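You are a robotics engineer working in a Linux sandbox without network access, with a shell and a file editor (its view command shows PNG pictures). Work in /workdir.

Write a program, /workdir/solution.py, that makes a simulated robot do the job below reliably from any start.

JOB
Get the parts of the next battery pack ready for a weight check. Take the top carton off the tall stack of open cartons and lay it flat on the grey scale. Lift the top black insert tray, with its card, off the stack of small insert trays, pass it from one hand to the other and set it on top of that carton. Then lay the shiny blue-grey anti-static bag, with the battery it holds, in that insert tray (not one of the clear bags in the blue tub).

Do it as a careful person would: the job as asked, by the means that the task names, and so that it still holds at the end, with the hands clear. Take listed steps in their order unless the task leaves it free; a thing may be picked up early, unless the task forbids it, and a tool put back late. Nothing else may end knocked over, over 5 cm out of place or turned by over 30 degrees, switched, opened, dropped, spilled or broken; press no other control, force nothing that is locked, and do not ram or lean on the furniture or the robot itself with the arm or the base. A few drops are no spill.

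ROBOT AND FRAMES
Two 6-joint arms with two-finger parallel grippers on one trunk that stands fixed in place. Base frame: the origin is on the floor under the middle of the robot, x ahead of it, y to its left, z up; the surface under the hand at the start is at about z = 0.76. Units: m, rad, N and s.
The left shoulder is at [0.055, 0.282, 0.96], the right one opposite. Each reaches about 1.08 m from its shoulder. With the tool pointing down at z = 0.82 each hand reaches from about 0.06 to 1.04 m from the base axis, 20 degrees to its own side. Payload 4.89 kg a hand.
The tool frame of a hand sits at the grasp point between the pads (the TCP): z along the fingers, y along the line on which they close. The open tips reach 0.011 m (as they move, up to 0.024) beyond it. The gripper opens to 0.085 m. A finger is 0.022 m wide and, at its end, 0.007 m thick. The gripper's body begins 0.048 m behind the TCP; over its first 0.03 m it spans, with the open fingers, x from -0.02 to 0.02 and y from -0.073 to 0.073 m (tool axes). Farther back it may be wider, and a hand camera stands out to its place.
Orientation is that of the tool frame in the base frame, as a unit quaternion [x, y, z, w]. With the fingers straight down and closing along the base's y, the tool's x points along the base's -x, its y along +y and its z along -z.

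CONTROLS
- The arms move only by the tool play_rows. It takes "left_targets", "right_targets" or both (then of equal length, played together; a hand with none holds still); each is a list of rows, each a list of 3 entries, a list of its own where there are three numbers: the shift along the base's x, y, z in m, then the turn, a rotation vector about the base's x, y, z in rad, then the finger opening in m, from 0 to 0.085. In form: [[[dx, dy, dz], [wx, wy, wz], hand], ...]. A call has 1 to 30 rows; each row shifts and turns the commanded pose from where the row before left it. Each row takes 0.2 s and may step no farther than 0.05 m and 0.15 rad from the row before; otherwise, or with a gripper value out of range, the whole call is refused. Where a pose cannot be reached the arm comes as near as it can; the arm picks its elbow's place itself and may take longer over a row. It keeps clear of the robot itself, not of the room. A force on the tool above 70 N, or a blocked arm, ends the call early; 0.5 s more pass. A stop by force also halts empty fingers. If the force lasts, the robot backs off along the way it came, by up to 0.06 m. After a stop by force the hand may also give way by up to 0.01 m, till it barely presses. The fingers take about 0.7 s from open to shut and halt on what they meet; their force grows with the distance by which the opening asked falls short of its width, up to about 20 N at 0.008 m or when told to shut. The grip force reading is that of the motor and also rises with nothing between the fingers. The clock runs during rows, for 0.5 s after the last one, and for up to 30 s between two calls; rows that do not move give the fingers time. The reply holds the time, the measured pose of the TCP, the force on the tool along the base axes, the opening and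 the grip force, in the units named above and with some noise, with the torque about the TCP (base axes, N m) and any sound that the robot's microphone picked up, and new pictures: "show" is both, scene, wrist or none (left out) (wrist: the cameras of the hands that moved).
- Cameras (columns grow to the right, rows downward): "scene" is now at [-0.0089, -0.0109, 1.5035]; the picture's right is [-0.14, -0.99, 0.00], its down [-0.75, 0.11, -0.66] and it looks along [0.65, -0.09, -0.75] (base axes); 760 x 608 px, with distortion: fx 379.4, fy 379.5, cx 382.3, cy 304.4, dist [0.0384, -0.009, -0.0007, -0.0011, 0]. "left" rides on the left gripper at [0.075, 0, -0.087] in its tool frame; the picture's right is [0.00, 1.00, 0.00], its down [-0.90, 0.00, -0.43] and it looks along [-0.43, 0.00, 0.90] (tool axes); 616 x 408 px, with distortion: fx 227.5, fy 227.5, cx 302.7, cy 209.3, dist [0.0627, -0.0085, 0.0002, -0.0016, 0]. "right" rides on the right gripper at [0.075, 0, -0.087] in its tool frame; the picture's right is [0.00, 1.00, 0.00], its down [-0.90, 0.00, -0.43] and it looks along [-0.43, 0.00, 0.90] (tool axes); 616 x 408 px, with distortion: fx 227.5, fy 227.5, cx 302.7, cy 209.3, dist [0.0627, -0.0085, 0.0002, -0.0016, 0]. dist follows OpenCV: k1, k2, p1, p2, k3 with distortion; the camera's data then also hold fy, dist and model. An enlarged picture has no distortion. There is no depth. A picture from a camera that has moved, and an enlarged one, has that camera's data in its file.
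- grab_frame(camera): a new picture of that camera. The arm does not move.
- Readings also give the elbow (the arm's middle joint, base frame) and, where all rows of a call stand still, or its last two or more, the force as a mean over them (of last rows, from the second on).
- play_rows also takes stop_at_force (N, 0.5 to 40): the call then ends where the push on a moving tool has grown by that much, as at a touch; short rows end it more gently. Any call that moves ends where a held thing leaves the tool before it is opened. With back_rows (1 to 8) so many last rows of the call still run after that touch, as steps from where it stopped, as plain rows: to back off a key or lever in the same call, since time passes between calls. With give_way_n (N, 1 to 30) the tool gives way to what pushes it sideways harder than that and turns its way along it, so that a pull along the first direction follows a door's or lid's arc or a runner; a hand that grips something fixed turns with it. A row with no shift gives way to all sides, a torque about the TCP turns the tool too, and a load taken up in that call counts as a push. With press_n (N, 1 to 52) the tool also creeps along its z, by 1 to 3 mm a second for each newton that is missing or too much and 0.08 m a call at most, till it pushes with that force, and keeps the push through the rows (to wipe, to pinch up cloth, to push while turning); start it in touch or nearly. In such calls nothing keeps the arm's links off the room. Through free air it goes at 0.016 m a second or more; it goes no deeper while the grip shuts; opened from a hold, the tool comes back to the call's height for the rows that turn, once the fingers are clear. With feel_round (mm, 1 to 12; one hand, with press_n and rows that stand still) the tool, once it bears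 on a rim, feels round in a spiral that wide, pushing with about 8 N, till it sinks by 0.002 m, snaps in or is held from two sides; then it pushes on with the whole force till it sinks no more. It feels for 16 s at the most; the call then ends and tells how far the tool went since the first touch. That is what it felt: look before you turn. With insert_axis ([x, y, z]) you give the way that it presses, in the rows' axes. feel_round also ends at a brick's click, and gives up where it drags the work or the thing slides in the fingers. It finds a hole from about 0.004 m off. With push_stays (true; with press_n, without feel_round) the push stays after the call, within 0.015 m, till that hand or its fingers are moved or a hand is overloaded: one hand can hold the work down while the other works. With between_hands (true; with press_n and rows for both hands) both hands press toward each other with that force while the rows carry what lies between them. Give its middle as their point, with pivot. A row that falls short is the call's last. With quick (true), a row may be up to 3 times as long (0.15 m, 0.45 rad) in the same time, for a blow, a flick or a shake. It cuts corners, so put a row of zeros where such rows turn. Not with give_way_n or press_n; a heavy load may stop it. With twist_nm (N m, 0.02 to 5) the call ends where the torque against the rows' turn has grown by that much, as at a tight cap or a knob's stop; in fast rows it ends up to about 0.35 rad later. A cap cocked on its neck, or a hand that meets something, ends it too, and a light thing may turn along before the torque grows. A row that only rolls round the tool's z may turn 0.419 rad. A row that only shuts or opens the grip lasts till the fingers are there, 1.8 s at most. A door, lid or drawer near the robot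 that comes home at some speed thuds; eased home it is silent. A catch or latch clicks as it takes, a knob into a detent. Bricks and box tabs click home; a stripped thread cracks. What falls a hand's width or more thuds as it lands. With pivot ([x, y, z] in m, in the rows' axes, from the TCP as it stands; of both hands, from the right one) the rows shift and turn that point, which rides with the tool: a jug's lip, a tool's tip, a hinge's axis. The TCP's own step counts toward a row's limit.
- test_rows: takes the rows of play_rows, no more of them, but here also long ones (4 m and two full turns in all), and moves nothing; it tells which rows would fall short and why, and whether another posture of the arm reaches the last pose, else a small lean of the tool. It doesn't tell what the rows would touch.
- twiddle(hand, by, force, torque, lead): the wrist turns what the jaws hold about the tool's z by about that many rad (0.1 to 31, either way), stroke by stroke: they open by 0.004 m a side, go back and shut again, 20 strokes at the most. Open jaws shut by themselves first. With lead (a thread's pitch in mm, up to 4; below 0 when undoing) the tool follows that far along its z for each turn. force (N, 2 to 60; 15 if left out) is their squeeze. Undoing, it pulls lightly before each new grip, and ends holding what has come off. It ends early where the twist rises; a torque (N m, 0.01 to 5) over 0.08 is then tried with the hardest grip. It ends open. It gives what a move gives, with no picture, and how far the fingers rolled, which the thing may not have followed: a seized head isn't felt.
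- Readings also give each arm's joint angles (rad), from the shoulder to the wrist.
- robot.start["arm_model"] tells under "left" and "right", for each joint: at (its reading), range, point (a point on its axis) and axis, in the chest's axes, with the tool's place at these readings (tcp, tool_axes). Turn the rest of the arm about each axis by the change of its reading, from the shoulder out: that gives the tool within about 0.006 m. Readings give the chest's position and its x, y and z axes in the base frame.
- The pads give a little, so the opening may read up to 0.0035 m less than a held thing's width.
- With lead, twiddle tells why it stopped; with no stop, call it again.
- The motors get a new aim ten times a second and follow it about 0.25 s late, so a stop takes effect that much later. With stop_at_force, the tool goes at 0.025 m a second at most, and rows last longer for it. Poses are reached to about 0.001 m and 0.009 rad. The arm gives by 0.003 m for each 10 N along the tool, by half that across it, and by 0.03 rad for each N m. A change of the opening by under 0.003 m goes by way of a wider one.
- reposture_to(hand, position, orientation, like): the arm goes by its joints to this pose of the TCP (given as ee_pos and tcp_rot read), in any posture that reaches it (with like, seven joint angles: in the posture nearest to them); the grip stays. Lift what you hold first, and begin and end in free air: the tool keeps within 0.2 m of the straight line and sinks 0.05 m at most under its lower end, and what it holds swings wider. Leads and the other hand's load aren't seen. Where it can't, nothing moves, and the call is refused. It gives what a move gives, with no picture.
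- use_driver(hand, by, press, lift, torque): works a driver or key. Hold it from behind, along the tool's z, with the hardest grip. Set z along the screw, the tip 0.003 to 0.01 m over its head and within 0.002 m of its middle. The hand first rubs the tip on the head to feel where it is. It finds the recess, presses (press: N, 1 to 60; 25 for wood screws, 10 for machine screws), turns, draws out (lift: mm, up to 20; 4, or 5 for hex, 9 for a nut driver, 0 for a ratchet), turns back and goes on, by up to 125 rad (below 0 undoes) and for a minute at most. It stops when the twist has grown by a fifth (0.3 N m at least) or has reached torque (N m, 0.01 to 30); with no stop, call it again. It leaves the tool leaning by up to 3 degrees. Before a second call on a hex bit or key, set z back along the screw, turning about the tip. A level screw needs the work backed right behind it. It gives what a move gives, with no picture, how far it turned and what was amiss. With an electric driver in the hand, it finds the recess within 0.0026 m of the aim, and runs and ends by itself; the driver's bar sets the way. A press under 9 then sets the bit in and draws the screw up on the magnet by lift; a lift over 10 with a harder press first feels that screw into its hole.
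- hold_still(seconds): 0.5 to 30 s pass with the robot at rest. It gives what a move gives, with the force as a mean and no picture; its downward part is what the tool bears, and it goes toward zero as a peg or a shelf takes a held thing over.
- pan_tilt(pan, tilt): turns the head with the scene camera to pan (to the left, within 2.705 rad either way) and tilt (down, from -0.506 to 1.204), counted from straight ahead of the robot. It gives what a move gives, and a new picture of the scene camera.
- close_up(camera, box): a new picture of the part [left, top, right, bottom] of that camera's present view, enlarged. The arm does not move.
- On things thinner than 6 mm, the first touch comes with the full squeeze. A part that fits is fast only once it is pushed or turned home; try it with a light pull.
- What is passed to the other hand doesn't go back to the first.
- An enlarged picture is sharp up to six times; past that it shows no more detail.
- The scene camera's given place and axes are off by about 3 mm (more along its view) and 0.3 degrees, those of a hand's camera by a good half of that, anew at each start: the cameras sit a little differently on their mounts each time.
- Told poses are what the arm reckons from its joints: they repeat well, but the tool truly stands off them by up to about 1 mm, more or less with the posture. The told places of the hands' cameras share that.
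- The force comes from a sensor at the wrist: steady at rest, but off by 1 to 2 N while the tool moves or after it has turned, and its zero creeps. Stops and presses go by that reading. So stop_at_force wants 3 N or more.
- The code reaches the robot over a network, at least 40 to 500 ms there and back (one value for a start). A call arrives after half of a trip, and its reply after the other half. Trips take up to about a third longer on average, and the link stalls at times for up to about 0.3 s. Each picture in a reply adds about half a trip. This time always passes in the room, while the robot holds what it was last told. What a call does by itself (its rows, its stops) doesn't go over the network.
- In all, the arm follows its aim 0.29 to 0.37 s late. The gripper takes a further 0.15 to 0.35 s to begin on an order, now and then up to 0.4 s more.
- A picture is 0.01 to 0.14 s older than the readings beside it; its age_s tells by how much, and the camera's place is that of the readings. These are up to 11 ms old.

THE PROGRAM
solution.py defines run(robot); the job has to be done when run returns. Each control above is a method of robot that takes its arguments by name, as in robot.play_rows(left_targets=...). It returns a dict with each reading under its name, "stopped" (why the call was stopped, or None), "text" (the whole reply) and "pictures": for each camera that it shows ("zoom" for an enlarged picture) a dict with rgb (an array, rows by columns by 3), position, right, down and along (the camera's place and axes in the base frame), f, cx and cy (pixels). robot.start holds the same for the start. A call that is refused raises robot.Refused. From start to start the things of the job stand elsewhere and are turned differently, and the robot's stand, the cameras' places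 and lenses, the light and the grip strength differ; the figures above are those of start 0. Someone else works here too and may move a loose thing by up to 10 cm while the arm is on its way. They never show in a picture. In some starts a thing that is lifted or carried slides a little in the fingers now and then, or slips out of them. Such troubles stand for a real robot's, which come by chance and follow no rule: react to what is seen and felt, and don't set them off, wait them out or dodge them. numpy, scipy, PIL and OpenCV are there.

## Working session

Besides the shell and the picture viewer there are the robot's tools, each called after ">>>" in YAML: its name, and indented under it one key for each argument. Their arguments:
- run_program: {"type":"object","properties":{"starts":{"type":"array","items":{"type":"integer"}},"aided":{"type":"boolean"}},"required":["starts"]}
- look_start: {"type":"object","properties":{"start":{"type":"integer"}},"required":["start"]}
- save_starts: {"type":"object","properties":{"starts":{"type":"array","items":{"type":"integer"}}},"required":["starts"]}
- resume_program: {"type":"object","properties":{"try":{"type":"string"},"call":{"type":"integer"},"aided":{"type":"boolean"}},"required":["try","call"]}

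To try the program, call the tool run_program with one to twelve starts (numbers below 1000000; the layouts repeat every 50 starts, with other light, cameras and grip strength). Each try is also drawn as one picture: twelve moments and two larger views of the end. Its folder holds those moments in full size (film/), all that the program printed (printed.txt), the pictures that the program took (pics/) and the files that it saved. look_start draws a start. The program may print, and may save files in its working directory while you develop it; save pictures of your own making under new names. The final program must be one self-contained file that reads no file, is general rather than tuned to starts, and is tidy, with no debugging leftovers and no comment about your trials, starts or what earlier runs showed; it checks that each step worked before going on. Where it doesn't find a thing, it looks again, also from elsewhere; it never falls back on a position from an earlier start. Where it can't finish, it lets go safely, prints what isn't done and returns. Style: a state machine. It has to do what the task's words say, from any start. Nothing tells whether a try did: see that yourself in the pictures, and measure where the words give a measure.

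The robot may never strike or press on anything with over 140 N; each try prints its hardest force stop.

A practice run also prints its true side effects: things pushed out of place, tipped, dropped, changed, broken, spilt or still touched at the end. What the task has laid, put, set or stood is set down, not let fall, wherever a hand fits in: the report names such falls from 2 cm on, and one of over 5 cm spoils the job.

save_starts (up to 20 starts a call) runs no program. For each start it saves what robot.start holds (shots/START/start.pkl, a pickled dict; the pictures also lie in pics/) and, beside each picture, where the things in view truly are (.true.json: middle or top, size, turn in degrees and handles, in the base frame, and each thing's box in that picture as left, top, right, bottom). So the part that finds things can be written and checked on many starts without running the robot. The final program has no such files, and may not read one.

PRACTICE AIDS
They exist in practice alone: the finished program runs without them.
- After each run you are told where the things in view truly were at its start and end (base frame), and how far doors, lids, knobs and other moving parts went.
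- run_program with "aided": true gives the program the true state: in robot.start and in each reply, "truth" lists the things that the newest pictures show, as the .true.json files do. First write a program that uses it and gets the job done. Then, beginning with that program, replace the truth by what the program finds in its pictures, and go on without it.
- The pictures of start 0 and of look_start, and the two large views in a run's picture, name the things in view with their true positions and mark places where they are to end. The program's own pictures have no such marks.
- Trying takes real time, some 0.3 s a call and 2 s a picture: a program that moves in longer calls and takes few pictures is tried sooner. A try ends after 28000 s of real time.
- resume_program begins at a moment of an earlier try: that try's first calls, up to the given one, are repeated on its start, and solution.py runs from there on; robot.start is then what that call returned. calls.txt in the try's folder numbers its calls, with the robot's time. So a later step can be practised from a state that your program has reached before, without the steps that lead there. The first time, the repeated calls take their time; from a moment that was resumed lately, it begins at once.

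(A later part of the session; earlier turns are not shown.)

View /workdir/v/final10.png

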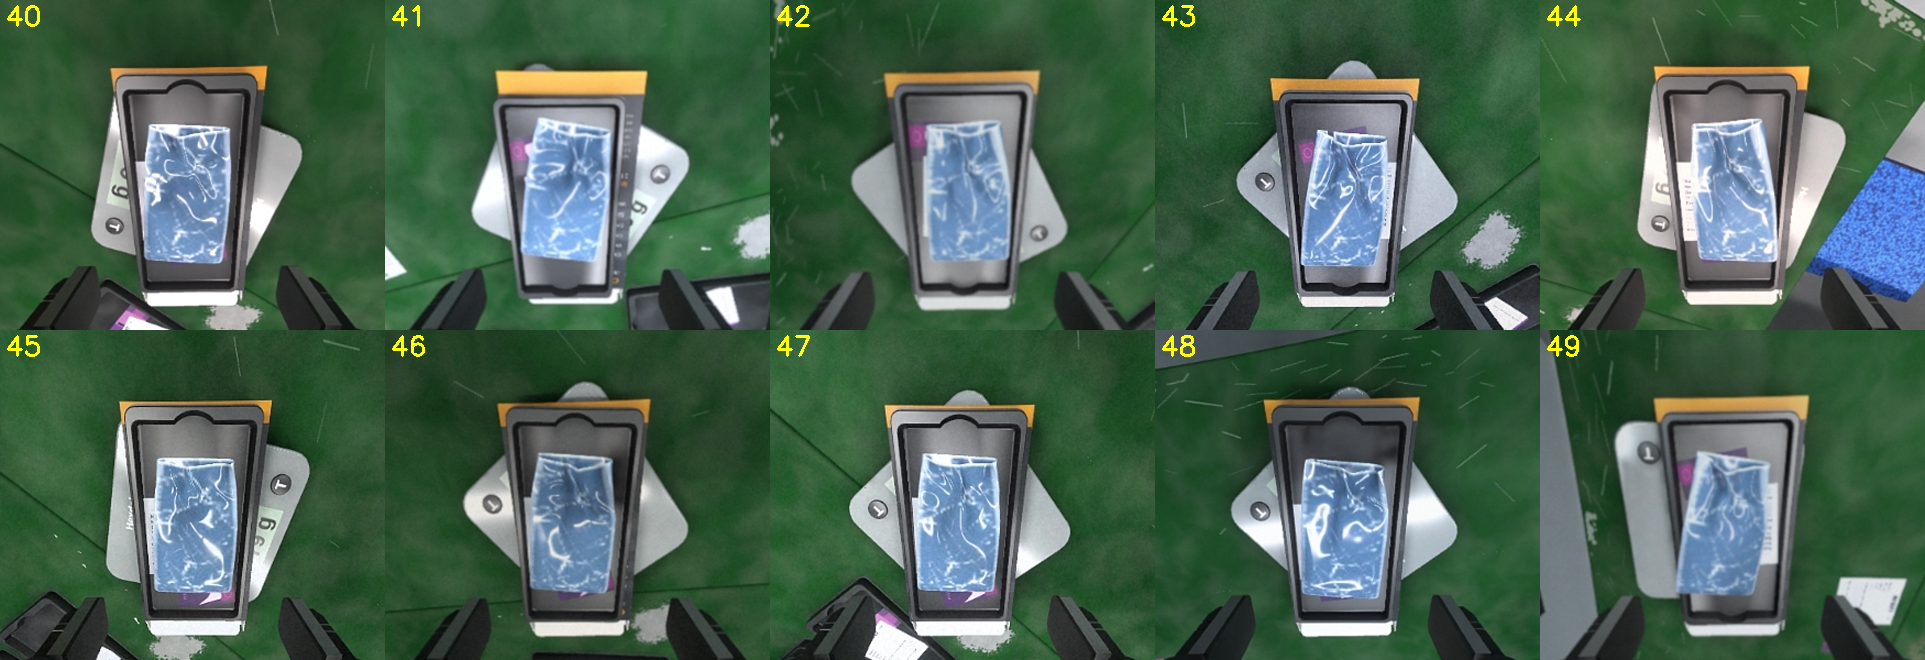

